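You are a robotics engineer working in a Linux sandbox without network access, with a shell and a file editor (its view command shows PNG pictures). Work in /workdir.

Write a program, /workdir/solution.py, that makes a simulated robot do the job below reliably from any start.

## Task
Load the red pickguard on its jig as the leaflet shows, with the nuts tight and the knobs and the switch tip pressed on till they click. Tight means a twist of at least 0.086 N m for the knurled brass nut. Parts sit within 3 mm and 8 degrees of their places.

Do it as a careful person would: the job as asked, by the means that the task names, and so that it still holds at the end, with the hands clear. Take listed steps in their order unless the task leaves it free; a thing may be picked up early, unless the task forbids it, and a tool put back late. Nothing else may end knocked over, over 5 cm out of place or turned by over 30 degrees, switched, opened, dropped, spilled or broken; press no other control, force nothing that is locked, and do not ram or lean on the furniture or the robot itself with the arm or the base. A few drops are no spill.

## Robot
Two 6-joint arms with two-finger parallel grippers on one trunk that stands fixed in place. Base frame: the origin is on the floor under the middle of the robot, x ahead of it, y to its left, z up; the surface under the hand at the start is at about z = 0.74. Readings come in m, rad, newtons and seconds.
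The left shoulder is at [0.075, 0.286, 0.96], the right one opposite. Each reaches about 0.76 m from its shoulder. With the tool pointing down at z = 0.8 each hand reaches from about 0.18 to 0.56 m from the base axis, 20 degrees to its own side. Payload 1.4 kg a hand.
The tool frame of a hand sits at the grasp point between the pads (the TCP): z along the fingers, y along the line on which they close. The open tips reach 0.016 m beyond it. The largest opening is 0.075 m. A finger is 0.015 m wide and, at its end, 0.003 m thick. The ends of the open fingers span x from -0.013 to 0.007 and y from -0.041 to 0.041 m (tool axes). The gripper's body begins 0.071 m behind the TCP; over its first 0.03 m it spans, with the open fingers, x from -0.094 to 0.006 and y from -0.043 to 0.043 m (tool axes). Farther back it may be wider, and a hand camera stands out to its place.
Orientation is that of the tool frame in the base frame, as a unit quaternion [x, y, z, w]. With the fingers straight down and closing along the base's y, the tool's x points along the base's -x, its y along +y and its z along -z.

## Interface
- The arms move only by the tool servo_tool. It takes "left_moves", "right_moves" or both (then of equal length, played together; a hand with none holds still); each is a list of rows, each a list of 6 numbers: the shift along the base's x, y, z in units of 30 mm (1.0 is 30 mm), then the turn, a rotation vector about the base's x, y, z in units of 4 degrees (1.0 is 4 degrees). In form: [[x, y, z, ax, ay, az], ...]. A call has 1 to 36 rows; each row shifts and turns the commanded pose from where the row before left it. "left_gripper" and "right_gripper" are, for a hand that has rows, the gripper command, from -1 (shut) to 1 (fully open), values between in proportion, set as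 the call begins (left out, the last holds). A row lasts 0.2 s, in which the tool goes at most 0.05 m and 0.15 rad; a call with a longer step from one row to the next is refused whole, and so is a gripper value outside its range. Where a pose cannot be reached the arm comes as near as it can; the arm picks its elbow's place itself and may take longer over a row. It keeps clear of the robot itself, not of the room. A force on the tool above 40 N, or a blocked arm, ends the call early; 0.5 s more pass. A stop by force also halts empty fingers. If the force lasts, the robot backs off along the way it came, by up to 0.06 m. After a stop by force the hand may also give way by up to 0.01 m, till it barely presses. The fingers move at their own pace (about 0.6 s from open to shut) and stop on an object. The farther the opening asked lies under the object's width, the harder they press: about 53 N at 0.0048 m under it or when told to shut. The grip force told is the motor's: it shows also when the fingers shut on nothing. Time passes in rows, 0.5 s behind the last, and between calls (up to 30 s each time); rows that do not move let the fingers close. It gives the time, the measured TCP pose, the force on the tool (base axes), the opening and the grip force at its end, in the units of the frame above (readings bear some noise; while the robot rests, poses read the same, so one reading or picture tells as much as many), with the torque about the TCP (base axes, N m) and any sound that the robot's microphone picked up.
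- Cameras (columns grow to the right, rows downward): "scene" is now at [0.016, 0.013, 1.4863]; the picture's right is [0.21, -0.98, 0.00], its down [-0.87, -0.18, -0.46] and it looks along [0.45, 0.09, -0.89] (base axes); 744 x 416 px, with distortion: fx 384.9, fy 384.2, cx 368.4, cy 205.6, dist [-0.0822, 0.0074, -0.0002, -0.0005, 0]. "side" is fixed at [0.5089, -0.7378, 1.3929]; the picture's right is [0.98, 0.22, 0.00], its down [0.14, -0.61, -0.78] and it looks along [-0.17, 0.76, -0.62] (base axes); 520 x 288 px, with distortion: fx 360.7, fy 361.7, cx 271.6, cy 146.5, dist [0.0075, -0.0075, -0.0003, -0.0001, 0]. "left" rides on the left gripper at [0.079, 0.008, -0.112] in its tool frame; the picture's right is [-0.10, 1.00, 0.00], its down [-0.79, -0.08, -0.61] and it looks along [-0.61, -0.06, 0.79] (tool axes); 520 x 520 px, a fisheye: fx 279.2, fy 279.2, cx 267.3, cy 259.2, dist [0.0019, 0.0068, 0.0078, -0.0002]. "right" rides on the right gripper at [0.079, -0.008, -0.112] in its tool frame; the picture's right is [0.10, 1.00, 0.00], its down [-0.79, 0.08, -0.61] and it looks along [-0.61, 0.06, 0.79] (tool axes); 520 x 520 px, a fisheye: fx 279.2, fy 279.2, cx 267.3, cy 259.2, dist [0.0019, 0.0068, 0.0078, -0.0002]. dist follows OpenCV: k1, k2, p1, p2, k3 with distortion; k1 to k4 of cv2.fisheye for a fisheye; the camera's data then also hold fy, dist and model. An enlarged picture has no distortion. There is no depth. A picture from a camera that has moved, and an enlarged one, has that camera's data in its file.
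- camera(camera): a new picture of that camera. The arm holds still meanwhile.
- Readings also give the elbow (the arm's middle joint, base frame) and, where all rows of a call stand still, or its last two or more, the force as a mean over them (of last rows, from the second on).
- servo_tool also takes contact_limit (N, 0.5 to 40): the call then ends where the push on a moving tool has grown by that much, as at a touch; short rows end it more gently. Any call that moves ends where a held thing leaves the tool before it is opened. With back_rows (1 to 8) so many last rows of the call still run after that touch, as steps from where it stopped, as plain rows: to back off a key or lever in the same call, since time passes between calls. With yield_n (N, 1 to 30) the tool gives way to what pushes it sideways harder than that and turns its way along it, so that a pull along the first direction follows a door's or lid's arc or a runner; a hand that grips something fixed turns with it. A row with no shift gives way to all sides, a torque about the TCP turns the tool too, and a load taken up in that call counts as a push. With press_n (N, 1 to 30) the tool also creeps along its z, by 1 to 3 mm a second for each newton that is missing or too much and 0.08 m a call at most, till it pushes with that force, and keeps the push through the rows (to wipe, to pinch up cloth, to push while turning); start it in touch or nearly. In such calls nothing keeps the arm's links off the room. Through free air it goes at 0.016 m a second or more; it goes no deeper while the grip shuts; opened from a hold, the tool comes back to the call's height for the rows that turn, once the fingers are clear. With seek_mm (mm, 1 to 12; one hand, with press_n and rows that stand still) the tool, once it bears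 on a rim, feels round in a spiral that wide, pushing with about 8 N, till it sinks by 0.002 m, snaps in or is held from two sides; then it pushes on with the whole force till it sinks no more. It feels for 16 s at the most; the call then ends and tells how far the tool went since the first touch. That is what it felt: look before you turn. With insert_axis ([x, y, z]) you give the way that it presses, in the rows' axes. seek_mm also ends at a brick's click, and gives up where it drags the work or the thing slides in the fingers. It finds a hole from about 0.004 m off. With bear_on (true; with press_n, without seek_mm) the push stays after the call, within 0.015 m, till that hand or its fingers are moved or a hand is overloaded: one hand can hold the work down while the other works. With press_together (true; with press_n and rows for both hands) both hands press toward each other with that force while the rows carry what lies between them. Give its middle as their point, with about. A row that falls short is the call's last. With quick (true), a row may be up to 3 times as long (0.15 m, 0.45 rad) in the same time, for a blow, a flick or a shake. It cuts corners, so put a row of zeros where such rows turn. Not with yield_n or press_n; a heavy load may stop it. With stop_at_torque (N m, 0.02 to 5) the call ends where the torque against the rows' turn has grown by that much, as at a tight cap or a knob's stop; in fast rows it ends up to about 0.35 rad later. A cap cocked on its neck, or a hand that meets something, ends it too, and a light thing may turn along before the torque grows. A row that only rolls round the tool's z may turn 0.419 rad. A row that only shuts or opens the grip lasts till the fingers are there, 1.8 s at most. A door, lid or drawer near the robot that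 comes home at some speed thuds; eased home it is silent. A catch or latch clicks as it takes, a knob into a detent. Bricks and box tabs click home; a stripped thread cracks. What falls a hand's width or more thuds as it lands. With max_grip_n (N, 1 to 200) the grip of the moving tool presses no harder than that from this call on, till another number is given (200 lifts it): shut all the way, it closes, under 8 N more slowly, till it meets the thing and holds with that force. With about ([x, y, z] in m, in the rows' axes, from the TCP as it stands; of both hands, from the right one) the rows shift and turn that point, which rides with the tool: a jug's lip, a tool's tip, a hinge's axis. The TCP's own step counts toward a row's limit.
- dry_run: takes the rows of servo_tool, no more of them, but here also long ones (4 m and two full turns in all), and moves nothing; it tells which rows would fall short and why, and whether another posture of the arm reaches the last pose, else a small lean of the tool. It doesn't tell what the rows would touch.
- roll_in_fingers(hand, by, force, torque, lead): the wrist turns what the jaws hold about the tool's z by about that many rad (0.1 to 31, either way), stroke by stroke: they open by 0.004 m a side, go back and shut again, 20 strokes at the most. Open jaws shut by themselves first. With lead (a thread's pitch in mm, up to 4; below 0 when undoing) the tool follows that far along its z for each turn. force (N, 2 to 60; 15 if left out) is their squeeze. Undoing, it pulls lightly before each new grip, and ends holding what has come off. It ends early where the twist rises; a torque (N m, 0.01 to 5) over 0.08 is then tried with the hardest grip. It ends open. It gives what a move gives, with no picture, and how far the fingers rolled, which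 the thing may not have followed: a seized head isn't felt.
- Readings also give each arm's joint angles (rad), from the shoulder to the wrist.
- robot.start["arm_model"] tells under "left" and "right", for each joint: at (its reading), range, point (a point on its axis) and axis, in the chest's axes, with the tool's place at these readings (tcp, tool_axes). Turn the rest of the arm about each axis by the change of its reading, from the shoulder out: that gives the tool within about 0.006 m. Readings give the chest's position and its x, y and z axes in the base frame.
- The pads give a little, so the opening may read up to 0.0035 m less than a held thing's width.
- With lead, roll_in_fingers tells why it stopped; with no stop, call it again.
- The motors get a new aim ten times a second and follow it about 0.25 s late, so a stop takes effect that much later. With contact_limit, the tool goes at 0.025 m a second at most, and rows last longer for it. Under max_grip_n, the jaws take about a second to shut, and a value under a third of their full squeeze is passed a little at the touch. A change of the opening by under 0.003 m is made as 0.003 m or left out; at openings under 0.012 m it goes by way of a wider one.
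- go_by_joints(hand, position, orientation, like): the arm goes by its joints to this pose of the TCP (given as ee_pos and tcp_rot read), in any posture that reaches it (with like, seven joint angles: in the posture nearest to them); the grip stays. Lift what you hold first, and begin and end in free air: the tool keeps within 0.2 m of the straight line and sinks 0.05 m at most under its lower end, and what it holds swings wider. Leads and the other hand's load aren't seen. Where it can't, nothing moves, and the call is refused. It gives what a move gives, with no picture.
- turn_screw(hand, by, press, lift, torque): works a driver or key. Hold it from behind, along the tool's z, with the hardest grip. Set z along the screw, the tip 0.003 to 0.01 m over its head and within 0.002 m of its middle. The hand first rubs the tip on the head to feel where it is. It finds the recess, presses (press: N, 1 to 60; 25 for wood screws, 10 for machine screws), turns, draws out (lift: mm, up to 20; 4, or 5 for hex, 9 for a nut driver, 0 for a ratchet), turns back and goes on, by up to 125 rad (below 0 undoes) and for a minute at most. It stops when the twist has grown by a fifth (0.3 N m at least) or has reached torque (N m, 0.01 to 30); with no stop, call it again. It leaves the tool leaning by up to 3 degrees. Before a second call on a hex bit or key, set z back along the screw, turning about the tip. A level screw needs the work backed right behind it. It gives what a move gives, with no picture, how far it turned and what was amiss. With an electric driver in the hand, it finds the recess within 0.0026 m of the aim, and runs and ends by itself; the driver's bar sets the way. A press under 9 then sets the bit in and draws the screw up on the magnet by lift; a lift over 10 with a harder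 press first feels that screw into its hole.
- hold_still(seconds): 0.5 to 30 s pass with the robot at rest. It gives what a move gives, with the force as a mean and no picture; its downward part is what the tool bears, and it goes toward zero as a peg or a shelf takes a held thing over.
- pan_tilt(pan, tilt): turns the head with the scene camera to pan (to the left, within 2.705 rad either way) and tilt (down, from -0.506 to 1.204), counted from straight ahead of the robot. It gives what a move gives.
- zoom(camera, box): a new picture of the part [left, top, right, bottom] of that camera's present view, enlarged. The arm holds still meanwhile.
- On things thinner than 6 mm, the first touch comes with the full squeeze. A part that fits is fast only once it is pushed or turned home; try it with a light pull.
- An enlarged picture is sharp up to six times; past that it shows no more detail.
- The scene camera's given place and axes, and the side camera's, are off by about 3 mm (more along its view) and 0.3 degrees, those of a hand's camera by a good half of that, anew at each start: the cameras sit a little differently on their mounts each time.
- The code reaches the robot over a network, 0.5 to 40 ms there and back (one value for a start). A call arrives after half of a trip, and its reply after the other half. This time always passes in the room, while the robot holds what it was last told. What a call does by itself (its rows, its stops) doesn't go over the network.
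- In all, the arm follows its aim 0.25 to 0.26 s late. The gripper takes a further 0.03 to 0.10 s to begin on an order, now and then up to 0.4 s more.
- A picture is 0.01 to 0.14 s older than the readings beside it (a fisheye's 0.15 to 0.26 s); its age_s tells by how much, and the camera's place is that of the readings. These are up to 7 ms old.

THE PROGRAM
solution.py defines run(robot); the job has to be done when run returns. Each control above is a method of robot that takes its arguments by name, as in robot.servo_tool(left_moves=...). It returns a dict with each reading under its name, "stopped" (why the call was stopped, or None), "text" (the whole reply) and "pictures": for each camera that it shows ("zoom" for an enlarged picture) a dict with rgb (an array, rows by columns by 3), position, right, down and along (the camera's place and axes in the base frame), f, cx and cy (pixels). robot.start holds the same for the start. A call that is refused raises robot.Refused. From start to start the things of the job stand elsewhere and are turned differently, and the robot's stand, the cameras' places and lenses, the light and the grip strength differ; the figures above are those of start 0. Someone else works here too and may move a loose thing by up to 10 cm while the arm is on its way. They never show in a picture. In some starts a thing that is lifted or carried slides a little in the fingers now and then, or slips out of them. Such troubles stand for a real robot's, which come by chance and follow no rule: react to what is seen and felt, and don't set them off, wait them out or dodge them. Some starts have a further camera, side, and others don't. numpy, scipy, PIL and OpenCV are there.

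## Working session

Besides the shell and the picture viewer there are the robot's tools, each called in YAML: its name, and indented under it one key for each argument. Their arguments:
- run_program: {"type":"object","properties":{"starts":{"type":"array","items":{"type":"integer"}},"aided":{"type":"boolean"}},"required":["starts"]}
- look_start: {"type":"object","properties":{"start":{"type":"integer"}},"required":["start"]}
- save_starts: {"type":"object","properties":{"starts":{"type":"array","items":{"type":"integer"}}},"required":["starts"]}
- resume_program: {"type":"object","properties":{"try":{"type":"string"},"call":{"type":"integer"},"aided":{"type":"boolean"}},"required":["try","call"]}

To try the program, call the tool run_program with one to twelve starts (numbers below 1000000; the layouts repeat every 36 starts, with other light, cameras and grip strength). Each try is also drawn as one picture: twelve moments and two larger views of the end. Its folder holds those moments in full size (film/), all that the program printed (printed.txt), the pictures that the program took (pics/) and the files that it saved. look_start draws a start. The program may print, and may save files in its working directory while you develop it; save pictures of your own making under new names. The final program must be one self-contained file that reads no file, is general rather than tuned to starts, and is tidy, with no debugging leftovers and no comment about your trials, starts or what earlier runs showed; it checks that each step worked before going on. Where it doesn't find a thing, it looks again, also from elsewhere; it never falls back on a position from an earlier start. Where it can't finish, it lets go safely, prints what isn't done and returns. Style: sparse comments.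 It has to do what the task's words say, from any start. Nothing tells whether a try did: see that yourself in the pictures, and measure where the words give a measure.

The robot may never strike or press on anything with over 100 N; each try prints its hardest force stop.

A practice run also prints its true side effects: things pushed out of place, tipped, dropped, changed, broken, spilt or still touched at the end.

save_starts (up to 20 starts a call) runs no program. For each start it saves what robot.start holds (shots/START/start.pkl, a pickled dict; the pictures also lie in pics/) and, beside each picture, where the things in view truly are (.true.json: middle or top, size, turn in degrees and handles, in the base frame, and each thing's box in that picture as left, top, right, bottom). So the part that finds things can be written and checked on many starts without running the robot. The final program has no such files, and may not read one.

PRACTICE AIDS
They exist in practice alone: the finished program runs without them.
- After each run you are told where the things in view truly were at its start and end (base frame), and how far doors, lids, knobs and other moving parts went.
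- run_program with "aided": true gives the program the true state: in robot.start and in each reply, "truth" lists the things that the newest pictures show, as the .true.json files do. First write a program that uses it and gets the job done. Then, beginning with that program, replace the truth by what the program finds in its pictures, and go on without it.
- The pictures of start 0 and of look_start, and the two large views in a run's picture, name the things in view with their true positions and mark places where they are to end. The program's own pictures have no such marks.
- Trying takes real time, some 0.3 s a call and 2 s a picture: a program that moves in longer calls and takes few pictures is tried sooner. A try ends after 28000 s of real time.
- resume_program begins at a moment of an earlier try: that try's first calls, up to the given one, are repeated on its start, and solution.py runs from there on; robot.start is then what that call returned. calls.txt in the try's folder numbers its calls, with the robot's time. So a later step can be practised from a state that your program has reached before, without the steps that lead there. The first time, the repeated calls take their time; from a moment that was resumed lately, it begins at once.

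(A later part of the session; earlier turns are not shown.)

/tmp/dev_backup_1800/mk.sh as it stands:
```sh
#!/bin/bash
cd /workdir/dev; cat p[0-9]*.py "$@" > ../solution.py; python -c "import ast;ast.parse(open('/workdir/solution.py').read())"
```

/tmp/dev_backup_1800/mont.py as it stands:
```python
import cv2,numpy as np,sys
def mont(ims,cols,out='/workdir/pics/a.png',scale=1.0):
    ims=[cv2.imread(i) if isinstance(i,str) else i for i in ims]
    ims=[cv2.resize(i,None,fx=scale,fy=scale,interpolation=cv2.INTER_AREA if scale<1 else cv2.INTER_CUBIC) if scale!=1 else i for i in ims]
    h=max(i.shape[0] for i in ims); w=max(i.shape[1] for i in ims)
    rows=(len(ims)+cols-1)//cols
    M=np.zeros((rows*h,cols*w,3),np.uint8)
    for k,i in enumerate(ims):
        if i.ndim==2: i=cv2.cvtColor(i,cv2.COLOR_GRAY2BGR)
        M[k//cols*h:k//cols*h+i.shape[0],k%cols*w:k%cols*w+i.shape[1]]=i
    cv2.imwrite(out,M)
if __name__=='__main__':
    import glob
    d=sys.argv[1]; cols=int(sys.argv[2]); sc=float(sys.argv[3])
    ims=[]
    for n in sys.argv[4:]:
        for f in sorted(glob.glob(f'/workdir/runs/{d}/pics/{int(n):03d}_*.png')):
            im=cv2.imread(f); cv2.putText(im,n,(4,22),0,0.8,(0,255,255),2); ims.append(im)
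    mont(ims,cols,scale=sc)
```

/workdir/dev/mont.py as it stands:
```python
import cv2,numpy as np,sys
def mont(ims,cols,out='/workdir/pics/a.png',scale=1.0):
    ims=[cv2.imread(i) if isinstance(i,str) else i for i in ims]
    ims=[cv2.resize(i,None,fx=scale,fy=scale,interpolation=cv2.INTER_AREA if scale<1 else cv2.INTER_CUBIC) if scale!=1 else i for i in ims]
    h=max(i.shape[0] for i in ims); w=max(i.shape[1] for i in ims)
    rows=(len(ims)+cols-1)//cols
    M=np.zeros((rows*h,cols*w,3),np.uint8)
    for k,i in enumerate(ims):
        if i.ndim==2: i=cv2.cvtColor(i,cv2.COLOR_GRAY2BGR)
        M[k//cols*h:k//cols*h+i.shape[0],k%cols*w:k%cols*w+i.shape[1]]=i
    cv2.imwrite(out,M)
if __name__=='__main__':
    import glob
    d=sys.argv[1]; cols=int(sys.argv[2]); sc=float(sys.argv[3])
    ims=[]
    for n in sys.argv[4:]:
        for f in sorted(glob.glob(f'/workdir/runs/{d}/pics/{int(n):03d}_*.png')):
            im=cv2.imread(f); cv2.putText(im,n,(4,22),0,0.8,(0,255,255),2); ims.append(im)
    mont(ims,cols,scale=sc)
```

```bash
cd /workdir/dev; cat p7_plan.py; cat tr.sh ins.sh mk.sh; cat d_x10.py | head -40
```

```text
CELL = 0.001
MAP_LOW, MAP_SIZE = np.array([0.0, -0.75]), (1000, 1600)
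SLAB_LOW, SLAB_HIGH = np.array([-0.3, -0.435, 0.798]), np.array([0.163, 0.435, 0.863])
HAND_FAR = np.linalg.norm(HAND[:, [0, 2]] - [2, 16], axis=1) * MM
LEANS = np.radians([-40, -30, -22, -12, 0, 12, 22, 32, 42, 50, 55, 59])
HOVER = 0.028


def map_cells(xy):
    return np.round((np.asarray(xy)[..., :2] - MAP_LOW) / CELL).astype(np.int32)


class Relief:
    """The heights of all that stands on the table, and copies of them that are widened by some mm."""

    def __init__(self, ground, things):
        self.heights = ground.copy()
        for thing in things:
            for solid in thing.shape.solids:
                corners = apply(thing.pose, solid.corners)
                cells = map_cells(corners)
                low = np.clip(cells.min(0), 0, MAP_SIZE)
                patch = self.heights[low[0]:cells[:, 0].max() + 1, low[1]:cells[:, 1].max() + 1]
                if patch.size:
                    mask = cv2.fillConvexPoly(np.zeros(patch.shape, np.uint8), cv2.convexHull((cells - low)[:, ::-1].astype(np.int32)), 1)
                    patch[mask > 0] = np.maximum(patch[mask > 0], corners[:, 2].max())
        self.widened = {}

    def height(self, pts, spread):
        if spread not in self.widened:
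            self.widened[spread] = cv2.dilate(self.heights, cv2.getStructuringElement(cv2.MORPH_ELLIPSE, (2 * spread + 1,) * 2))
        cells = np.clip(map_cells(pts), 0, np.array(MAP_SIZE) - 1)
        return self.widened[spread][cells[..., 0], cells[..., 1]]

    def room(self, tools, opening, spread=2):
        """How far each of these hands could sink before it comes too near to anything."""
        pts = hand_in(tools, opening)
        near = HAND_FAR < 0.045
        gaps = [pts[:, part, 2] - self.height(pts[:, part], s) - 0.05 * np.maximum(HAND_FAR[part] - 0.012, 0)
                for part, s in ((near, spread), (~near, spread + 6))]
        return np.minimum(gaps[0].min(1), gaps[1].min(1))


def hand_in(tools, opening):
    pts = np.einsum("nij,pj->npi", tools[:, :3, :3], HAND[:, :3] * MM) + tools[:, None, :3, 3]
    return pts + (np.reshape(opening, (-1, 1)) * HAND[:, 3])[..., None] * tools[:, None, :3, 1]


def body_gap(arm, tools, opening):
    """Distance from the robot's own platform, shoulder and upper arm, by the worse of the true pose and the read one."""
    def from_line(pts, a, b):
        along = np.clip(((pts - a) * (b - a)).sum(-1) / ((b - a) ** 2).sum(-1), 0, 1)
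        return np.linalg.norm(pts - a - along[..., None] * (b - a), axis=-1)

    def gaps_of(poses, q, openings):
        pts, root = hand_in(poses, openings), ARM_ROOT[arm.side]
        outside = np.maximum(SLAB_LOW - pts, pts - SLAB_HIGH)
        slab = np.linalg.norm(np.maximum(outside, 0), axis=-1) + np.minimum(outside.max(-1), 0)
        ahead = np.c_[np.cos(q[:, 0]), np.sin(q[:, 0]), np.zeros(len(q))][:, None]
        shoulder, lean = root + 0.02 * ahead, q[:, 1, None, None]
        elbow = shoulder + UPPER * (np.sin(lean) * ahead + np.cos(lean) * [0, 0, 1])
        limbs = np.minimum(from_line(pts, root - [0, 0, 0.1], root - [0, 0, 0.04]) - 0.052, from_line(pts, shoulder, elbow) - 0.046)
        return np.minimum(slab, limbs).min(1)

    opening, gaps = np.broadcast_to(opening, len(tools)), np.full(len(tools), 0.1)
    q, near = np.nan_to_num(arm.rough_joints(tools)), np.flatnonzero(tools[:, 0, 3] < 0.38)
    gaps[near] = gaps_of(tools[near], q[near], opening[near])
    near = np.flatnonzero((gaps > 0) & (gaps < 0.035))
    if len(near):
        gaps[near] = np.minimum(gaps[near], gaps_of(np.array([fk(arm.side, row) for row in q[near]]), q[near], opening[near]))
    return gaps


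HOME = np.array([0, 0.2, 1.55, 1.2, 0, 0])
PARKED = {"left": np.array([1.9, 0.2, 1.55, 1.39, 0, 0]), "right": np.array([-1.9, 0.2, 1.55, 1.39, 0, 0])}


def finger_pose(point, direction, lean):
    """The tool's pose with its lowest corner at point's height and the fingertips' middle over point."""
    R = rot_y(-lean) @ DOWN
    side = np.c_[FINGER_SIDE[:, 0], np.zeros(len(FINGER_SIDE)), FINGER_SIDE[:, 1]] @ R.T
    rim = np.vstack([np.linspace(side[i - 1], side[i], 60) for i in range(3)])
    tip = rim[rim[:, 2] < rim[:, 2].min() + 3.5]
    turn = rot_z(direction - PI / 2)
    return pose(point - turn @ [(tip[:, 0].min() + tip[:, 0].max()) / 2, 0, tip[:, 2].min()] * MM, turn @ R)


Grasps = namedtuple("Grasps", "poses widths costs")


def grasps_of(kind, awkward):
    """Tool poses in the axes of a part."""
    rows = []
    for grip in kind.grips:
        for direction, place, lean in product(np.radians(grip.directions), grip.places, LEANS):
            cost = grip.cost + 0.01 * norm(np.subtract(place, grip.places[0])) + 0.6 * (lean - 0.1) ** 2
            far_out = not -0.53 < lean < 0.88
            if awkward or (grip.cost < 1 and not far_out):
                rows.append((finger_pose(np.r_[place, grip.tips] * MM, direction, lean), grip.width * MM, cost + 0.7 * far_out))
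    return Grasps(*map(np.array, zip(*rows)))


def gape(width):
    return np.minimum(width + 0.014, FULL_OPENING)


def ease(arm, tools, openings, relief, rise=HOVER):
    """The cost of bringing the hand down to each of these poses; infinite where it can't be done."""
    shape = tools.shape[:-2]
    tools, opening = tools.reshape(-1, 4, 4), np.broadcast_to(openings, shape).ravel()
    above = pose((0, 0, rise)) @ tools
    margin = np.minimum(joint_margin(arm.rough_joints(tools)), joint_margin(arm.rough_joints(above)))
    cost = np.full(len(tools), np.inf)
    for chunk in np.array_split(np.flatnonzero(margin > 0.035), 1 + len(tools) // 4000):
        chunk = chunk[relief.room(tools[chunk], opening[chunk]) > -0.0005]
        gap = np.minimum(body_gap(arm, tools[chunk], opening[chunk]), body_gap(arm, above[chunk], opening[chunk]))
        tight = relief.room(tools[chunk], opening[chunk], 6) < -0.0005
        cost[chunk] = (np.where(gap > 0.005, 0, np.inf) + 40 * np.maximum(0.02 - gap, 0) + 0.6 * tight
                       + 5 * np.maximum(0.2 - margin[chunk], 0))
    return cost.reshape(shape)


Leg = namedtuple("Leg", "arm grasp width cost goal final")


def plan_legs(arms, grasps, start, goals, spots, relief, last=None, depth=3):
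    """The cheapest first carry on the way from start to one of the goals, by way of spots on the table.

    last(arm, grasps) gives an extra cost for each goal and grasp of the final carry."""
    def costs(poses):
        return np.array([ease(arm, poses[:, None] @ grasps.poses, gape(grasps.widths), relief) for arm in arms])

    at_start = costs(start[None])[:, 0]
    if not np.isfinite(at_start).any():
        return None
    useful = np.isfinite(at_start).any(0) | (grasps.costs < 1.2)
    at_start, grasps = at_start[:, useful], Grasps(*(column[useful] for column in grasps))
    at_goal = costs(goals) + (np.array([last(arm, grasps) for arm in arms]) if last else 0)
    finish = at_goal.min(1) + grasps.costs + grasps.costs ** 2
    direct = at_start + finish
    a, g = np.unravel_index(direct.argmin(), direct.shape)
    best = (direct[a, g], Leg(arms[a], *(column[g] for column in grasps), goals[at_goal[a, :, g].argmin()], True))
    if best[0] > 1.0 and len(spots):
        at_spot = costs(spots) + 0.5 * grasps.costs
        remaining = (at_spot + finish[:, None]).min((0, 2))
        for _ in range(depth - 2):
            onward = (at_spot + remaining[:, None]).min(1)
            remaining = np.minimum(remaining, 1.2 + (at_spot + onward[:, None]).min((0, 2)))
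        total = 1.2 + at_start[:, None] + at_spot + remaining[:, None]
        a, s, g = np.unravel_index(total.argmin(), total.shape)
        if total[a, s, g] < best[0]:
            best = (total[a, s, g], Leg(arms[a], *(column[g] for column in grasps), spots[s], False))
    return best[1] if np.isfinite(best[0]) else None


def random_tools(n, most_lean):
    tools = np.tile(np.eye(4), (n, 1, 1))
    angles = np.random.default_rng(1).uniform([-PI, 0, -PI], [PI, most_lean, PI], (n, 3))
    tools[:, :3, :3] = Rotation.from_euler("ZYZ", angles).as_matrix() @ DOWN
    return tools


def slides(arms, thing, relief, edge):
    """The shifts that keep a part on the bench and clear of the rest, each with the cost of grasping it there."""
    T, grasps = thing.pose, grasps_of(thing.kind, False)
    outline, lengths = apply(T, thing.shape.edges[::3, :3]), np.arange(0, 0.09, 0.005)
    for way in raised(ring(1, 24), 0):
        crowd = (np.abs(relief.height(outline + lengths[:, None, None] * way, 3) - relief.height(T[:3, 3], 0)) > 0.002).mean(1)
        inside = T[0, 3] + lengths * way[0] > min(edge + 0.05, T[0, 3]) - 0.001
        free = np.cumprod(inside & (crowd <= np.minimum.accumulate(crowd) + 0.02)).sum()
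        for length in lengths[4:free:3]:
            end = shifted(T, length * way)
            tools = np.array([turned(end, a, end[:3, 3]) for a in (-0.3, 0, 0.3)])[:, None] @ grasps.poses
            grasping = np.min([ease(arm, tools, gape(grasps.widths), relief) + grasps.costs for arm in arms], (0, 2))
            far = min(norm((end[:3, 3] - ARM_ROOT[arm.side])[:2]) for arm in arms)
            yield np.minimum(grasping, 3).mean() + 8 * max(far - 0.56, 0) + 3 * length, length * way


def hooks(arm, thing, own, way):
    """Poses of the shut hand, sunk in behind a part; how deep each catches it, and how far off its middle."""
    tools, rng = random_tools(60000, 1.3), np.random.default_rng(3)
    corners, side = apply(thing.pose, thing.shape.corners), np.cross([0, 0, 1], way)
    aside = rng.uniform(-0.4, 0.4, len(tools)) * np.ptp(corners @ side)
    behind = rng.uniform(-0.6, 1, len(tools)) * (np.ptp(corners @ way) / 2 + 0.016)
    tools[:, :3, 3] = thing.centre() + np.outer(aside, side) - np.outer(behind, way) - tools[:, :3, :3] @ FINGERTIP
    keep = np.flatnonzero(joint_margin(arm.rough_joints(tools)) > 0)[:5000]
    tools, aside = tools[keep], aside[keep]
    tools[:, 2, 3] -= np.minimum(own.room(tools, 0, 1), own.room(pose(0.002 * way) @ tools, 0, 1)) - 0.0005
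    depth = -own.room(pose(0.012 * way) @ tools, 0, 1)
    return tools[depth > 0.001], depth[depth > 0.001], np.abs(aside[depth > 0.001])


def plan_slide(arms, thing, relief, edge):
    """The arm, the pose in which its shut fingers catch behind a part, how deep, and the shift that brings it within reach."""
    own, options = Relief(np.full_like(relief.heights, apply(thing.pose, thing.shape.corners)[:, 2].min()), [thing]), []
    for rank, (cost, shift) in enumerate(sorted(slides(arms, thing, relief, edge), key=lambda option: option[0])[:40]):
        if options and rank > 7:
            break
        for arm in arms:
            tools, depth, aside = hooks(arm, thing, own, unit(shift))
            along_way = np.array([pose(s * shift) for s in (0, 0.5, 1.1)])[:, None] @ tools
            costs = cost + ease(arm, along_way, 0.0, relief).max(0) + 0.004 / depth + 50 * aside + tools[:, 2, 2]
            if np.isfinite(costs).any():
                options.append((costs.min(), arm, tools[costs.argmin()], depth[costs.argmin()], shift))
    if not options:
        raise Failed("the %s is out of reach" % thing.name)
    return min(options, key=lambda option: option[0])[1:]


def longest_stroke(arms, axis, opening, relief, near):
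    """The arm, first pose and angle of the longest clockwise turn of the fingertips about a point."""
    angles, options = np.arange(0, -4 * PI, -0.07), []
    for lean in np.radians([0, 12, 22, 32, 42]):
        first = finger_pose(axis, 0.0, lean)
        tools = np.array([turned(first, a, axis) for a in angles])
        for arm in arms:
            free = np.isfinite(ease(arm, tools, opening, relief, 0.006)) & (joint_margin(arm.rough_joints(tools)) > 0.07)
            for start, end in np.flatnonzero(np.diff(np.r_[0, free, 0])).reshape(-1, 2):
                angle = angles[start] - angles[end - 1]
                options.append((angle - 1.5 * lean + 0.4 * (arm is near), arm, tools[start], angle))
    if not options or max(option[3] for option in options) < 0.8:
        raise Failed("no hand can turn the nut")
    return max(options, key=lambda option: option[0])[1:]


def route(arm, goal, relief, opening, load=None):
    """Joint values from where the arm is to goal, over whatever stands between; load is points in the tool's axes."""
    def lifted(q, rise, pulls=(0.0, 0.3, -0.5, 0.8)):
        T = arm.tool(q)
        inward = unit(np.r_[ARM_ROOT[arm.side][:2] - T[:2, 3], 0])
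        for pull in pulls:
            raised_q = arm.rough_joints(shifted(T, rise * (inward * pull + [0, 0, 1]))) - arm.rough_joints(T) + q
            if joint_margin(raised_q) > 0.02 and body_gap(arm, arm.tool(raised_q)[None], opening)[0] > 0.005:
                return raised_q
        return q

    def spare(a, b):
        tools = np.array([arm.tool(a + (b - a) * s) for s in np.linspace(0, 1, int(np.abs(b - a).max() / 0.025) + 2)])
        near_end = np.linalg.norm(tools[:, None, :2, 3] - ends, axis=-1).min(1) < 0.012
        room = 2 * body_gap(arm, tools, opening).min()
        for part, spread in ((tools[near_end], 1), (tools[~near_end], 8)):
            room = min(room, relief.room(part, opening, spread).min(initial=1))
            if load is not None:
                pts = np.einsum("nij,pj->npi", part[:, :3, :3], load) + part[:, None, :3, 3]
                room = min(room, (pts[..., 2] - relief.height(pts, spread)).min(initial=1))
        return room

    def ways():
        for rise in (0, 0.012, 0.025, 0.045, 0.07, 0.1, 0.14):
            yield [lifted(arm.q, rise), lifted(goal, rise)]
        for rise, pulls in ((0.025, (0, 0.3, -0.5)), (0.07, (0, 0.3, -0.5)), (0.14, (0, 0.3, -0.5)), (0.05, (1.5, 0)), (0.1, (1, 0))):
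            a, b = lifted(arm.q, rise, pulls), lifted(goal, rise, pulls)
            middle = np.r_[(a[0] + b[0]) / 2, HOME[1:4] + [0.15, 0, -0.2], (a[4:] + b[4:]) / 2]
            yield from ([a, b], [a, middle, b], [a, np.r_[a[0], middle[1:4], a[4:]], np.r_[b[0], middle[1:4], b[4:]], b])

    ends, best = np.array([arm.tool()[:2, 3], arm.tool(goal)[:2, 3]]), (-np.inf, None)
    given = min(spare(arm.q, arm.q), spare(goal, goal))
    for way in ways():
        room = min(spare(a, b) for a, b in zip(way, way[1:]))
        if room > best[0] + 0.001 and min(spare(arm.q, way[0]), spare(way[-1], goal)) > min(given, 0.004) - 0.002:
            best = (room, way)
        if best[0] > 0.012:
            break
    if best[0] < 0:
        raise Failed("there is no clear way for the %s arm" % arm.side)
    stops = [arm.q] + best[1] + [goal]
    return [q for a, b in zip(stops, stops[1:]) if np.abs(b - a).max() > 1e-4 for q in eased(a, b, arm.side)] or [goal]
#!/bin/bash
# tr.sh RUN FROM TO [width]
awk -v a=$2 -v b=$3 '$1>=a && $1<=b' /workdir/runs/$1/trace.txt | sed -E 's/ +/ /g; s/, /,/g; s/^([0-9]+) [0-9]+ /\1 /' | cut -c1-${4:-170}
#!/bin/bash
# ins.sh RUN FROM TO : one line per insertion attempt
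./tr.sh $1 $2 $3 400 | awk '/PICK|FAILED|SEATED|descend/{print substr($0,1,110); next} / feel /{n=split($0,a," "); f=$1" "$3" "$4" .. "a[n-1]" "a[n]; next} / sight /{ if(f){print f" | sight "$5; f=""} else pre=$5}'
#!/bin/bash
cd /workdir/dev; cat p[0-9]*.py "$@" > ../solution.py
[ $# -gt 0 ] && sed -i 's/^                return thing$/                thing.merit = merit; return thing/' ../solution.py
python -c "import ast;ast.parse(open('/workdir/solution.py').read())"
def main(robot):
    job=Job(robot); job.prepare()
    def seat_of(step): return job.jig.pose @ flat_pose(step.spot[0]*MM, step.spot[1]*MM, step.seat*MM, np.radians(step.spot[2]))
    def attempt(name,f):
        snapshot(job); say('TEST',name)
        try: f()
        except Failed as e:
            print('FAILED',name,e); job.free_hand(); job.survey()
    for step in (STEPS[0],STEPS[3],STEPS[11]):
        for _ in range(5):
            todo=[(t,job.plan(t,step,seat_of(step))) for t in job.loose if t.name==step.kind.name]
            todo=[(t,l) for t,l in todo if l is None or (l.cost>=1 and not l.final)]
            if not todo: break
            thing,leg=todo[0]
            if leg is None:
                print('slide',thing.name,mm(thing.pose[:2,3])); attempt('slide',lambda:job.slide(thing)); print('  to',mm(thing.pose[:2,3]))
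            else:
                print('fetch',thing.name,mm(thing.pose[:2,3]),leg.cost); attempt('fetch',lambda:job.pick(leg,thing) and job.carry_over(leg)); print('  to',mm(thing.pose[:2,3]))
    job.park()
def run(robot): harness(robot,main)
```

```bash
cd /workdir/dev; cat d_spy.py | head -80; grep -n "STEP" ../runs/036_start37/trace.txt | tail -3
```

```text
spy(Arm,'calibrate',lambda s,r,*a:'%.2f %s'%(r,(s.model*1000).round(0).astype(int).tolist() if len(a[0])>7 else ''))
spy(Arm,'settle',lambda s,r,T,hold=np.eye(4),*a,**k:'err %s at %s'%(mm(r),dd(T,s.tool()@hold)))
spy(Arm,'move',lambda s,r,T,*a,**k:dd(T,s.tool()))
spy(Arm,'grip',lambda s,r,*a,**k:mm(s.width))
spy(Arm,'swing',lambda s,r,T,axis,angle,force=0,*a,**k:'%s %.2f twist %.2f w %s %s'%(r,angle,s.twist,mm(s.width),dd(turned(T,angle,axis),s.tool())))
spy(Arm,'steady_twist',lambda s,r:'%.3f'%r)
spy(Job,'descend',lambda s,r,arm,level,f:'f %s above %s z %s F %s %s'%(f,mm((arm.tool()@s.hold)[2,3]-level),mm((arm.tool()@s.hold)[2,3]-JIG_TOP),TAP.log[-1][2].get(arm.side+'_ft_force'),arm.heard))
_feel=Arm.feel
def feel(s,goal,hold,*a,**k):
    st=Arm.step; T=[]
    def step(s,*a): st(s,*a); T.append('%.1f,%.1f,%.1f'%tuple(((s.tool()@hold)-goal)[:3,3]*1000))
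    Arm.step=step
    try: r=_feel(s,goal,hold,*a,**k)
    finally: Arm.step=st
    say('   feel',r,' '.join(T),dd(goal,s.tool()@hold).split('] ')[1]); return r
Arm.feel=feel
spy(Job,'sight',lambda s,r,arm,p,*a,**k:('part-point %s'%mm(s.load.pose[:3,3]-p)+' %.1f'%np.degrees(wrap(yaw_of(s.load.pose),PI/18)) if s.load.kind is not GUARD else 'guard '+dd(s.jig.pose,s.load.pose)) if s.load else '')
def listing(s): return ' '.join('%s(%.0f,%.0f,%.0f|%.0f)'%(t.kind.name[:7],*t.pose[:3,3]*1000,np.degrees(yaw_of(t.pose))) for t in s.loose+list(s.fixtures.values()))+' MISSING %s'%s.missing()
spy(Job,'survey',lambda s,r:'jig %s '%mm(s.jig.pose[:3,3])+listing(s))
spy(Job,'look_round',lambda s,r,*a:listing(s))
spy(Job,'inspect',lambda s,r,t,*a:'%s %s %.0f'%(t.kind.name,mm(t.pose[:3,3]),np.degrees(yaw_of(t.pose))))
spy(Job,'slide',lambda s,r,t:'SLID')
spy(Job,'stand_up',lambda s,r,*a:'STOOD')
spy(Job,'put_aside',lambda s,r,*a:'ASIDE')
spy(Job,'resume',lambda s,r,*a:'RESUMED')
spy(Job,'check_seated',lambda s,r:'SEATED %s %s'%(s.mounted[-1].name,dd(s.mounted[-1].seat,s.mounted[-1].pose)))
_pick=Job.grasp
def pick(s,leg,thing):
    say('PICK',thing.kind.name,leg.arm.side,mm(thing.pose[:3,3]),'w',mm(leg.width),'lean %.0f'%np.degrees(np.arcsin(-leg.grasp[2,0])),'final' if leg.final else 'via %s'%mm(leg.goal[:2,3])); return _pick(s,leg,thing)
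Job.grasp=pick
_do=Job.do
def do(s,step):
    snapshot(s); say('STEP',len(s.mounted),step.kind.name)
    try: return _do(s,step)
    except Exception as e: say('FAILED',repr(e)); raise
Job.do=do
_print=print
def print(*a):
    if a[0]!=LINES[-1] and a[0]!=LINES[-1][-150:]: say('PRINT',*a); a=(TAP.n0+len(TAP.log),)+a
    _print(*a)
_bear=Arm.bear
def bear(s,path,forces,point,*a):
    import sys; r=_bear(s,path,forces,point,*a)
    if sys._getframe(1).f_code.co_name=='slide': say('   bear',r,'%.1f'%np.max(forces),mm(apply(s.tool(),point)),TAP.log[-1][2].get(s.side+'_ft_force'))
    return r
Arm.bear=bear
987:1169 1686 STEP 17 knob
1035:1224 1739 STEP 18 switch tip
1197:1524 1999 STEP 18 switch tip
```

```bash
cd /workdir/dev; ./ins.sh 036_start38 261 900 | head -70
```

```text
261 FAILED Failed('the fingers did not close on the cover')
280 PICK cover right [568.7,-103.8,741.7] w 18.4 lean 42 final
314 False 0.5,0.7,1.5 .. 1.1,1.6,0.3 [0.1,0.7,0.2] | sight [1.9,1.8,1.9]
337 False 2.0,2.4,1.0 .. 0.3,0.4,-1.8 [-1.2,0.2,-0.0] | sight [0.0,-4.8,1.3]
363 False 0.6,0.7,1.4 .. 0.1,0.7,0.6 [-0.3,0.1,0.1] | sight [1.1,1.4,1.8]
386 False 0.1,0.3,-0.5 .. -0.0,0.1,-1.5 [-1.1,0.4,-0.1] | sight [0.4,-4.6,1.5]
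414 False 0.8,1.0,1.7 .. 0.8,0.8,1.3 [0.3,0.1,0.1] | sight [1.1,0.9,2.0]
445 False 0.1,-0.3,-1.4 .. 0.4,0.7,-1.8 [-1.6,-0.0,0.0] | sight [0.0,-4.9,1.2]
471 False 1.2,1.4,2.0 .. 1.3,1.6,1.4 [0.3,0.2,0.0] | sight [1.6,3.4,2.1]
489 descend (1) f 1.5 above 15.8 z 9.8 F [-0.8,-1.6,6.1] 
488 True -1.2,-1.4,-1.7 .. 0.7,1.2,-2.3 [-1.6,0.4,0.2] | sight [5.2,3.6,2.1]
509 False 0.6,0.5,1.3 .. 0.4,0.5,0.8 [-0.4,0.6,0.2] | sight [0.1,-0.3,1.7]
532 descend (1) f 1.5 above 15.1 z 9.0 F [-1.5,-1.7,4.8] 
531 True -0.7,-0.6,-1.4 .. 0.1,0.6,-2.8 [-1.6,0.5,0.1] | sight [2.3,-0.2,1.6]
533 FAILED Failed('the cover does not go into its place')
555 PICK cover right [498.0,-160.6,741.9] w 18.4 lean 50 final
587 False 0.2,0.5,1.5 .. 0.5,0.7,1.4 [0.9,0.0,-0.1] | sight [0.6,1.2,2.2]
614 False -0.5,-0.2,-0.3 .. 0.4,0.7,-1.0 [-1.7,0.2,0.0] | sight [-0.7,-6.8,1.9]
637 False 1.5,1.1,2.6 .. 1.0,1.7,1.0 [0.5,-0.4,0.0] | sight [1.5,2.3,2.0]
660 False 0.2,0.8,-0.2 .. 0.5,0.8,-1.7 [-1.7,-0.1,-0.0] | sight [0.5,-6.4,1.8]
687 False 0.6,1.8,1.6 .. 0.7,1.6,0.6 [0.5,-0.2,0.1] | sight [1.0,1.6,2.0]
708 False 1.0,0.5,-0.0 .. 0.2,0.4,-1.6 [-1.9,-0.2,0.0] | sight [-0.9,-7.5,2.0]
730 False 0.3,0.5,1.9 .. 0.5,1.2,1.5 [1.0,0.2,-0.1] | sight [0.5,3.0,2.3]
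760 False 0.7,0.2,0.8 .. 0.2,0.4,-0.3 [-1.6,-0.7,0.1] | sight [-0.3,-6.4,1.8]
788 False -0.6,-0.2,0.9 .. 0.3,1.0,0.2 [-0.1,0.2,0.1] | sight [0.8,0.1,1.8]
813 False 0.8,0.6,1.4 .. 0.7,0.8,-0.1 [-1.8,-0.5,0.1] | sight [-0.7,-7.1,2.0]
815 FAILED Failed('the cover does not go into its place')
837 PICK cover right [498.6,-160.5,741.9] w 18.4 lean 42 final
873 False 0.6,0.8,2.4 .. 1.8,2.3,2.5 [1.4,0.0,-0.0] | sight [1.9,2.3,2.8]
```

```bash
cd /workdir/dev; ./tr.sh 036_start38 225 340 220; ls ../runs/036_start38 | head; cat t26.py
```

```text
225 move (1) [0.0,-0.6,0.8] [-0.2,-0.2,-0.0]
226 fit see_held sup 0.73 n 112 [0.2,0.2,0.6] [-0.2,-0.2,-0.0]
228 move (1) [-0.8,0.4,0.2] [0.1,0.1,0.0]
229 fit fit_mounted sup 0.79 n 467 [0.3,-1.7,0.0] [-0.1,-0.1,-0.1]
229 fit see_held sup 0.76 n 112 [-0.9,0.1,0.1] [0.5,-0.3,-0.0]
229 fit refit sup 0.76 n 16 [0.0,0.1,-0.0] [-0.0,-0.0,-0.0]
229 sight (1) part-point [-1.9,2.3,9.3] 0.3
231 settle (2) err 0.8 at [0.6,0.5,2.5] [0.2,-0.3,0.0]
233 fit fit_mounted sup 0.80 n 449 [-0.1,0.3,-0.0] [-0.0,0.0,0.0]
233 fit see_held sup 0.77 n 112 [-0.0,-0.2,0.4] [0.0,-0.2,0.1]
233 fit refit sup 0.83 n 7 [0.0,-0.3,0.0] [0.0,0.0,-0.0]
233 sight (2) part-point [0.8,0.0,2.9] 0.3
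234 settle (1) err 0.3 at [0.8,-0.3,1.2] [0.2,-0.6,0.2]
235 feel True -0.2,0.3,-2.9 [0.4,-0.1,0.2]
236 descend (1) f 1.5 above 1.5 z -4.6 F [0.8,-0.8,5.8] 
237 fit fit_mounted sup 0.81 n 413 [0.1,0.3,0.0] [-0.1,-0.1,-0.0]
237 fit see_held sup 0.70 n 98 [-0.2,0.4,0.0] [-0.2,0.0,-0.2]
237 sight (1) part-point [-0.3,0.6,-14.8] 0.2
239 grip (1) 28.7
240 move (1) [-1.1,-0.0,1.3] [-0.0,-0.1,0.2]
241 fit fit_mounted sup 0.81 n 404 [0.6,1.0,0.4] [0.0,-0.1,-0.0]
241 sight (1) 
241 fit check_seated sup 0.78 n 137 [-0.1,0.7,0.6] [0.2,-0.1,0.0]
241 fit refit sup 0.77 n 137 [-0.2,0.2,0.0] [-0.0,-0.0,0.0]
241 check_seated (1) SEATED cover [-0.2,0.2,0.0] [-0.0,-0.0,0.0]
241 STEP 6 cover
245 fit match sup 0.82 n 150 [1.1,-1.7,0.8] [-0.1,0.1,-0.0]
245 fit match sup 0.82 n 150 [-1.2,0.3,0.7] [-0.1,0.1,-0.0]
246 move (1) [-0.3,-0.2,0.1] [0.1,-0.1,-0.1]
247 bear True 3.0 [774.5,-92.4,751.8] [2.2,1.3,2.2]
248 bear True 3.0 [763.3,-93.4,752.4] [3.6,-0.2,1.0]
249 bear True 3.0 [748.9,-94.0,752.5] [2.3,1.3,1.4]
250 bear True 3.0 [735.4,-93.8,752.9] [2.6,0.5,2.4]
251 bear True 3.0 [722.4,-93.7,752.8] [2.1,-0.2,2.6]
252 move (1) [1.7,0.6,2.7] [-0.0,-0.3,0.0]
255 fit match sup 0.21 n 148 [2.4,-0.4,0.0] [-0.0,-0.0,-3.4]
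255 fit match sup 0.84 n 148 [0.4,0.3,-0.5] [0.0,-0.1,1.1]
255 fit match sup 0.84 n 148 [-1.8,0.6,-0.6] [0.1,-0.1,-8.3]
255 fit match sup 0.29 n 125 [0.8,-0.7,-0.2] [0.0,-0.0,2.9]
255 fit match sup 0.17 n 125 [1.0,0.2,0.1] [-0.0,-0.0,1.2]
255 fit match sup 0.60 n 125 [-0.4,0.6,1.7] [0.1,0.1,1.1]
255 fit match sup 0.41 n 150 [-0.2,1.0,1.0] [0.1,0.1,2.1]
255 fit match sup 0.41 n 150 [-0.2,1.0,1.0] [0.1,0.2,-4.5]
255 inspect (3) cover [693.5,-93.9,740.2] 67
255 slide (14) SLID
255 PICK cover right [693.5,-93.9,740.2] w 26.0 lean 55 via [426.8,-22.9]
257 fit match sup 0.79 n 138 [0.9,0.4,0.2] [0.0,0.0,0.3]
257 fit match sup 0.79 n 138 [-1.0,-1.0,0.2] [0.0,-0.0,0.3]
258 move (1) [0.5,1.5,3.3] [0.3,-0.4,0.4]
259 move (1) [0.3,-0.2,1.1] [-0.1,-0.1,-0.1]
260 settle (1) err 0.5 at [0.1,-0.5,0.0] [-0.2,-0.0,-0.2]
261 grip (1) 0.0
261 FAILED Failed('the fingers did not close on the cover')
261 PRINT Trouble: the fingers did not close on the cover
264 grip (1) 11.0
265 move (1) [-1.0,-0.2,-2.5] [-0.1,0.2,-0.0]
277 fit find_large sup 0.73 n 489 [0.3,2.3,-0.6] [-0.2,0.1,0.2]
277 fit find_large sup 0.79 n 89 [0.2,-1.3,0.2] [0.1,-0.0,-0.6]
277 fit find_large sup 0.46 n 96 [-0.3,-2.3,-0.0] [-0.0,-0.0,0.7]
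277 survey (12) jig [476.8,187.1,770.0] pickgua(465,428,761|6) switch(319,486,740|95) pot(645,-61,740|-100) pot(368,-41,740|125) pot(277,88,740|-37) knob(429,-142,740|-0) knob(455,-76,740|-0) knob(356,-96,740|-0) nut(386
277 look_round (0) pickgua(465,428,761|6) switch(319,486,740|95) pot(645,-61,740|-100) pot(368,-41,740|125) pot(277,88,740|-37) knob(429,-142,740|-0) knob(455,-76,740|-0) knob(356,-96,740|-0) nut(386,7,740|0) nut(430,30,
277 STEP 6 cover
280 fit match sup 0.39 n 88 [-0.6,-1.0,0.1] [0.0,-0.0,1.7]
280 fit match sup 0.37 n 88 [-0.3,-0.3,0.0] [-0.0,-0.0,0.8]
280 fit match sup 0.37 n 88 [0.4,-0.7,-0.0] [-0.0,-0.0,2.7]
280 fit match sup 0.39 n 88 [0.5,-0.7,0.1] [0.0,0.0,1.7]
280 fit match sup 0.54 n 132 [-1.8,-0.7,1.7] [0.0,-0.0,1.7]
280 fit match sup 0.54 n 132 [0.3,-0.1,1.7] [0.0,-0.0,1.7]
280 fit match sup 0.54 n 132 [-0.8,-0.4,1.7] [0.0,-0.0,-3.0]
280 fit match sup 0.21 n 148 [-0.1,-0.2,0.1] [-0.0,-0.0,0.6]
280 inspect (3) cover [568.7,-103.8,741.7] 0
280 PICK cover right [568.7,-103.8,741.7] w 18.4 lean 42 final
282 fit match sup 0.50 n 150 [-0.2,0.0,0.5] [-0.0,0.1,-0.0]
282 fit match sup 0.50 n 150 [-0.2,0.0,0.5] [-0.0,0.1,-0.0]
283 move (1) [-0.9,-0.2,0.6] [0.2,-0.1,0.1]
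284 move (1) [0.8,-0.6,0.1] [-0.1,-0.3,-0.2]
285 settle (1) err 0.7 at [-0.3,0.6,-0.6] [0.2,0.1,0.2]
286 grip (1) 17.2
287 move (1) [-0.8,0.4,-1.2] [0.1,0.0,0.1]
288 fit see_held sup 0.36 n 99 [0.0,0.2,-0.6] [0.1,0.6,0.6]
290 move (1) [0.0,-0.4,-0.6] [-0.0,-0.1,0.1]
291 fit fit_mounted sup 0.72 n 329 [-0.9,1.4,0.2] [0.0,-0.0,0.1]
291 fit see_held sup 0.29 n 101 [0.4,-0.1,-0.3] [-0.5,0.3,0.6]
291 fit refit sup 0.70 n 36 [-0.1,-0.0,-0.0] [0.0,-0.0,-0.0]
291 sight (1) part-point [1.2,-2.0,7.8] 0.8
292 settle (1) err 0.6 at [0.9,0.1,3.0] [-0.0,1.0,0.1]
294 fit fit_mounted sup 0.77 n 276 [1.0,-0.7,-0.1] [-0.0,0.0,-0.1]
294 fit see_held sup 0.29 n 102 [0.4,-0.0,0.1] [-0.1,-0.2,0.1]
294 fit refit sup 0.79 n 21 [0.0,-0.0,-0.0] [0.0,-0.0,0.0]
294 sight (2) part-point [0.8,1.3,3.1] 0.4
302 settle (8) err 0.8 at [0.8,1.1,1.8] [-0.0,0.7,0.2]
314 feel False 0.5,0.7,1.5 0.4,0.6,1.1 0.7,0.5,1.1 0.7,0.6,0.7 0.7,0.6,0.7 0.7,0.6,0.8 0.8,0.9,1.0 1.1,1.1,0.9 0.8,1.1,0.9 0.1,0.4,0.9 0.3,0.8,1.3 1.1,1.6,0.3 [0.1,0.7,0.2]
316 fit fit_mounted sup 0.74 n 284 [-1.0,-0.2,-1.6] [-0.1,0.1,0.0]
316 fit see_held sup 0.29 n 100 [-0.2,0.1,-0.0] [-0.1,0.2,-0.0]
316 sight (2) part-point [1.9,1.8,1.9] 0.4
317 move (1) [-0.3,-1.3,-1.7] [-0.1,0.0,-0.0]
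318 settle (1) err 0.5 at [1.0,0.5,3.2] [0.5,-0.3,0.0]
320 fit fit_mounted sup 0.75 n 291 [-0.3,0.4,0.4] [0.0,-0.0,0.0]
320 fit see_held sup 0.31 n 101 [-0.0,-0.0,-0.1] [0.0,0.1,-0.0]
320 fit refit sup 0.79 n 22 [0.0,0.1,0.0] [-0.0,0.0,0.0]
320 sight (2) part-point [1.2,-0.0,2.4] 0.2
325 settle (5) err 0.3 at [0.2,0.2,2.3] [-0.7,-0.2,-0.1]
337 feel False 2.0,2.4,1.0 1.1,1.4,-0.7 1.0,1.1,-1.7 1.0,1.2,-1.6 1.2,1.4,-1.7 1.1,1.3,-1.8 1.1,1.3,-1.6 1.1,1.3,-1.5 0.5,0.6,-1.7 0.2,0.3,-1.6 0.2,0.2,-1.8 0.3,0.4,-1.8 [-1.2,0.2,-0.0]
339 fit fit_mounted sup 0.74 n 267 [-0.6,-0.3,-1.4] [-0.1,0.1,0.0]
339 fit see_held sup 0.33 n 101 [-0.1,0.1,0.1] [-0.1,0.2,0.0]
339 sight (2) part-point [0.0,-4.8,1.3] 0.2
340 move (1) [0.9,1.3,1.4] [0.2,-0.0,-0.0]
calls.txt
film
film.png
log.pkl
pics
printed.txt
solution.py
trace.txt
from fake import *
from mont import mont
import cv2
ims=[]
for run,c in [a.split(':') for a in sys.argv[2:]]:
    sheet(run,[int(c)],1,int(sys.argv[1]),'/workdir/pics/t.png'); ims.append(cv2.imread('/workdir/pics/t.png'))
mont(ims,min(4,len(ims)),'/workdir/pics/a.png')
```

```bash
cd /workdir/dev; python t26.py 330 036_start38:255 036_start38:257 036_start38:280 036_start38:288
```

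```text
(no output)
```

View /workdir/pics/a.png

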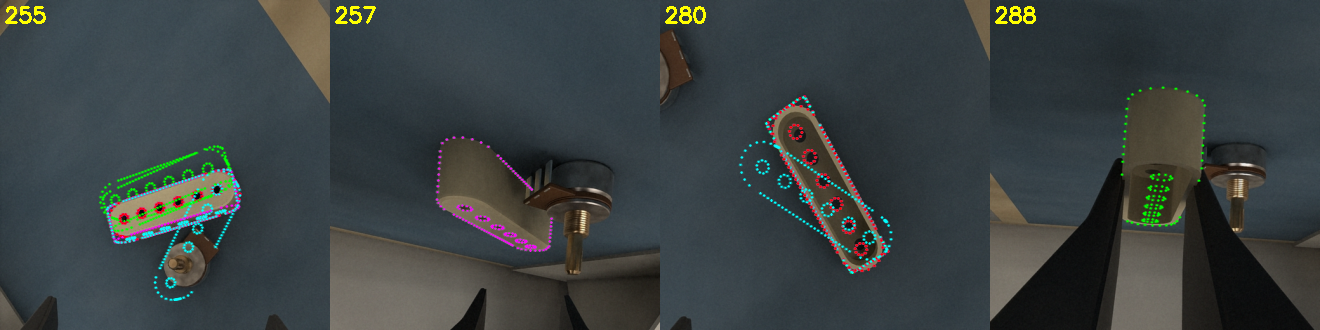

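```bash
cd /workdir/runs; grep -h "PICK" 03[0-9]_start*/trace.txt | awk '{print $4,$5,$6}' | head -0; for f in 036_start*/trace.txt; do awk -v f=$f '/PICK/{p=$0} /did not close/&&/FAILED/{print substr(f,10,2), $1, "<=", substr(p,1,120)}' $f; done | sed -E 's/ +/ /g'; echo; echo ASKEW picks; grep -E "PICK.* w (21.0|26.0|19.0|18.5) " 03[0-9]_start*/trace.txt | grep -v "PICK knob" | sed -E 's/ +/ /g' | cut -c1-140
```

```text
36 281 <= 275 427 PICK pot right [186.3, -277.3, 740.0] w 9.5 lean -22 final
37 842 <= 647 924 PICK nut right [282.0, -164.9, 754.0] w 15.0 lean -0 final
38 261 <= 255 454 PICK cover right [693.5, -93.9, 740.2] w 26.0 lean 55 via [426.8, -22.9]
44 686 <= 508 728 PICK nut left [271.5, 233.5, 740.0] w 15.0 lean -0 final
48 1725 <= 849 1048 PICK nut right [288.2, -189.3, 740.0] w 15.0 lean -0 final
51 678 <= 573 785 PICK nut right [319.0, -235.6, 740.0] w 15.0 lean 22 final
51 700 <= 573 785 PICK nut right [319.0, -235.6, 740.0] w 15.0 lean 22 final
51 812 <= 573 785 PICK nut right [319.0, -235.6, 740.0] w 15.0 lean 22 final
51 835 <= 573 785 PICK nut right [319.0, -235.6, 740.0] w 15.0 lean 22 final
51 889 <= 573 785 PICK nut right [319.0, -235.6, 740.0] w 15.0 lean 22 final
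52 156 <= 133 213 PICK coil right [453.7, -32.8, 740.0] w 65.6 lean 42 final
53 389 <= 371 582 PICK cover right [642.7, -160.9, 740.0] w 70.4 lean 50 via [330.4, 74.3]
53 1502 <= 1491 1979 PICK nut right [625.3, -77.5, 739.7] w 15.0 lean 42 final

ASKEW picks
033_start11/trace.txt:57 134 PICK coil right [601.3, -211.9, 740.0] w 21.0 lean 32 via [442.8, -27.2]
033_start6/trace.txt:61 159 PICK lying switch tip right [258.6, 92.5, 740.7] w 18.5 lean 12 via [404.4, -70.4]
035_start17/trace.txt:81 200 PICK cover right [641.6, -160.1, 740.0] w 26.0 lean 32 via [521.8, 25.8]
036_start38/trace.txt:255 454 PICK cover right [693.5, -93.9, 740.2] w 26.0 lean 55 via [426.8, -22.9]
036_start42/trace.txt:1231 1857 PICK lying switch tip right [256.5, 102.7, 742.1] w 18.5 lean 12 via [329.8, -200.4]
036_start44/trace.txt:141 245 PICK coil right [708.1, -213.3, 740.0] w 21.0 lean 42 via [381.8, -81.2]
036_start47/trace.txt:137 239 PICK coil right [604.9, -208.9, 740.0] w 21.0 lean 32 via [457.5, -24.3]
036_start53/trace.txt:233 375 PICK coil right [683.7, -145.9, 742.5] w 21.0 lean 50 via [500.4, -65.7]
036_start53/trace.txt:406 654 PICK cover right [622.9, -170.9, 741.3] w 26.0 lean 32 via [330.4, 74.3]
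```

```bash
cd /workdir/dev; ./tr.sh 036_start51 573 705 130 | grep -v "fit fit_mounted\|fit see_held\|fit refit" | head -110
```

```text
573 sight (1) 
573 fit check_seated sup 0.75 n 178 [1.1,-1.5,0.3] [0.3,-0.3,-0.2]
573 check_seated (1) SEATED pickguard [0.7,-0.5,0.4] [0.0,0.0,-0.0]
573 STEP 12 nut
573 PICK nut right [319.0,-235.6,740.0] w 15.0 lean 22 final
576 fit match sup 0.64 n 78 [-0.3,0.3,1.2] [-0.0,-0.1,0.0]
576 fit match sup 0.64 n 78 [-1.2,0.1,1.2] [-0.0,-0.1,0.0]
577 move (1) [0.0,-0.1,-0.1] [-0.2,-0.0,0.0]
578 move (1) [-0.7,0.4,0.2] [0.0,0.2,0.1]
578 settle (0) err 0.8 at [-0.7,0.4,0.2] [0.0,0.2,0.1]
579 grip (1) 13.9
580 move (1) [1.2,0.6,-0.4] [0.0,-0.1,0.0]
583 move (1) [-1.6,-0.4,-2.8] [-0.1,0.2,-0.1]
584 sight (1) part-point [-2.6,-1.5,4.6] 0.2
587 settle (3) err 0.5 at [0.1,0.4,2.1] [0.3,-0.1,-0.2]
589 sight (2) part-point [-0.0,-0.1,2.4] -0.0
597 settle (8) err 1.1 at [-1.0,-0.2,0.2] [0.3,0.8,0.2]
599 feel True -1.6,-0.5,-1.2 -2.2,-1.0,-6.0 [0.2,1.0,0.1]
600 descend (1) f 0.0 above -1.2 z 13.8 F [1.1,0.5,2.6] 
601 sight (1) part-point [0.4,-1.1,-13.9] 0.0
607 feel False -0.2,-0.4,2.1 0.2,0.2,2.8 -0.0,0.1,2.5 0.0,-0.2,2.2 0.1,-0.1,1.7 0.1,-0.1,1.7 [0.7,0.8,0.3]
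608 swing (1) True -2.94 twist 0.01 w 13.7 [1.8,0.5,-0.1] [-0.1,-0.3,-0.0]
610 grip (1) 24.5
611 move (1) [2.7,2.6,-1.2] [0.5,-0.6,0.1]
614 move (1) [-3.5,-2.7,-4.2] [-0.6,0.8,-0.2]
620 settle (6) err 2.3 at [-2.0,-1.2,-1.0] [-0.4,0.7,-0.2]
622 sight (2) 
622 fit tighten sup 0.66 n 67 [0.1,-0.0,0.1] [0.0,0.1,-0.0]
628 settle (6) err 2.4 at [1.3,2.1,3.6] [0.3,-1.0,-0.1]
629 grip (1) 14.3
630 swing (1) True -3.92 twist 0.05 w 14.1 [0.8,-0.3,-2.2] [-0.2,0.1,-0.2]
632 grip (1) 27.0
633 swing (1) True 3.92 twist -0.01 w 27.0 [-1.9,-0.2,-1.2] [-0.3,0.5,0.1]
639 settle (6) err 1.3 at [-1.2,-0.4,0.4] [-0.3,0.6,-0.0]
641 sight (2) 
641 fit tighten sup 0.63 n 67 [0.1,0.0,-0.6] [0.0,0.1,-0.0]
647 settle (6) err 2.0 at [-1.7,-1.1,-0.6] [-0.8,0.6,0.0]
648 grip (1) 13.9
649 swing (1) True -3.92 twist 0.03 w 13.9 [0.2,-0.5,-2.0] [-0.2,0.2,0.1]
651 grip (1) 26.8
652 swing (1) True 3.92 twist -0.01 w 26.8 [0.1,0.9,-2.1] [0.0,0.3,-0.1]
658 settle (6) err 1.8 at [-1.3,-1.3,-0.8] [-0.5,0.5,-0.2]
659 grip (1) 13.9
660 swing (1) True -3.92 twist 0.07 w 13.9 [0.3,-0.5,-0.9] [-0.2,0.1,0.4]
662 grip (1) 26.8
663 swing (1) True 3.91 twist -0.05 w 26.8 [-0.9,1.0,0.6] [0.0,0.3,-0.1]
669 settle (6) err 2.2 at [1.8,1.3,1.6] [0.0,-0.2,-0.2]
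671 sight (2) 
671 fit tighten sup 0.73 n 67 [0.1,-0.1,-0.9] [0.0,0.1,-0.0]
677 settle (6) err 1.0 at [-0.9,-0.4,4.9] [-0.6,-0.2,0.0]
678 grip (1) 4.4
678 FAILED Failed('the fingers did not close on the nut')
678 PRINT Trouble: the fingers did not close on the nut
681 grip (1) 15.4
682 PRINT Trouble: the right arm was stopped
683 STEP 12 nut
685 sight (1) 
685 fit resume sup 0.42 n 49 [0.5,0.5,0.4] [-1.6,1.1,0.0]
685 fit resume sup 0.58 n 66 [0.2,0.5,0.7] [1.3,-2.8,-0.1]
685 fit resume sup 0.59 n 66 [-0.3,-0.3,-0.5] [1.4,-2.0,-0.0]
685 fit resume sup 0.38 n 73 [-0.1,-0.3,-0.1] [0.8,3.2,-0.0]
685 fit resume sup 0.35 n 73 [-0.6,-1.3,-0.7] [1.4,0.1,0.0]
685 fit resume sup 0.21 n 76 [0.4,0.7,0.5] [-2.1,1.5,0.0]
685 fit resume sup 0.21 n 76 [0.1,0.1,0.0] [0.4,0.0,-0.0]
685 fit resume sup 0.19 n 76 [0.2,0.0,0.1] [0.1,0.3,-0.0]
687 move (1) [-0.5,-1.6,-2.1] [-0.5,0.4,0.1]
691 settle (4) err 1.0 at [-0.8,-0.6,-0.9] [-0.3,0.7,0.4]
693 sight (2) 
693 fit tighten sup 0.66 n 67 [0.2,0.3,-1.3] [0.1,0.1,0.0]
699 settle (6) err 6.0 at [5.1,3.3,4.8] [0.3,-2.3,0.7]
700 grip (1) 4.4
700 FAILED Failed('the fingers did not close on the nut')
700 PRINT Trouble: the fingers did not close on the nut
703 grip (1) 15.4
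704 move (1) [-1.3,-0.2,-2.3] [-0.1,0.1,0.3]
704 STEP 12 nut
```

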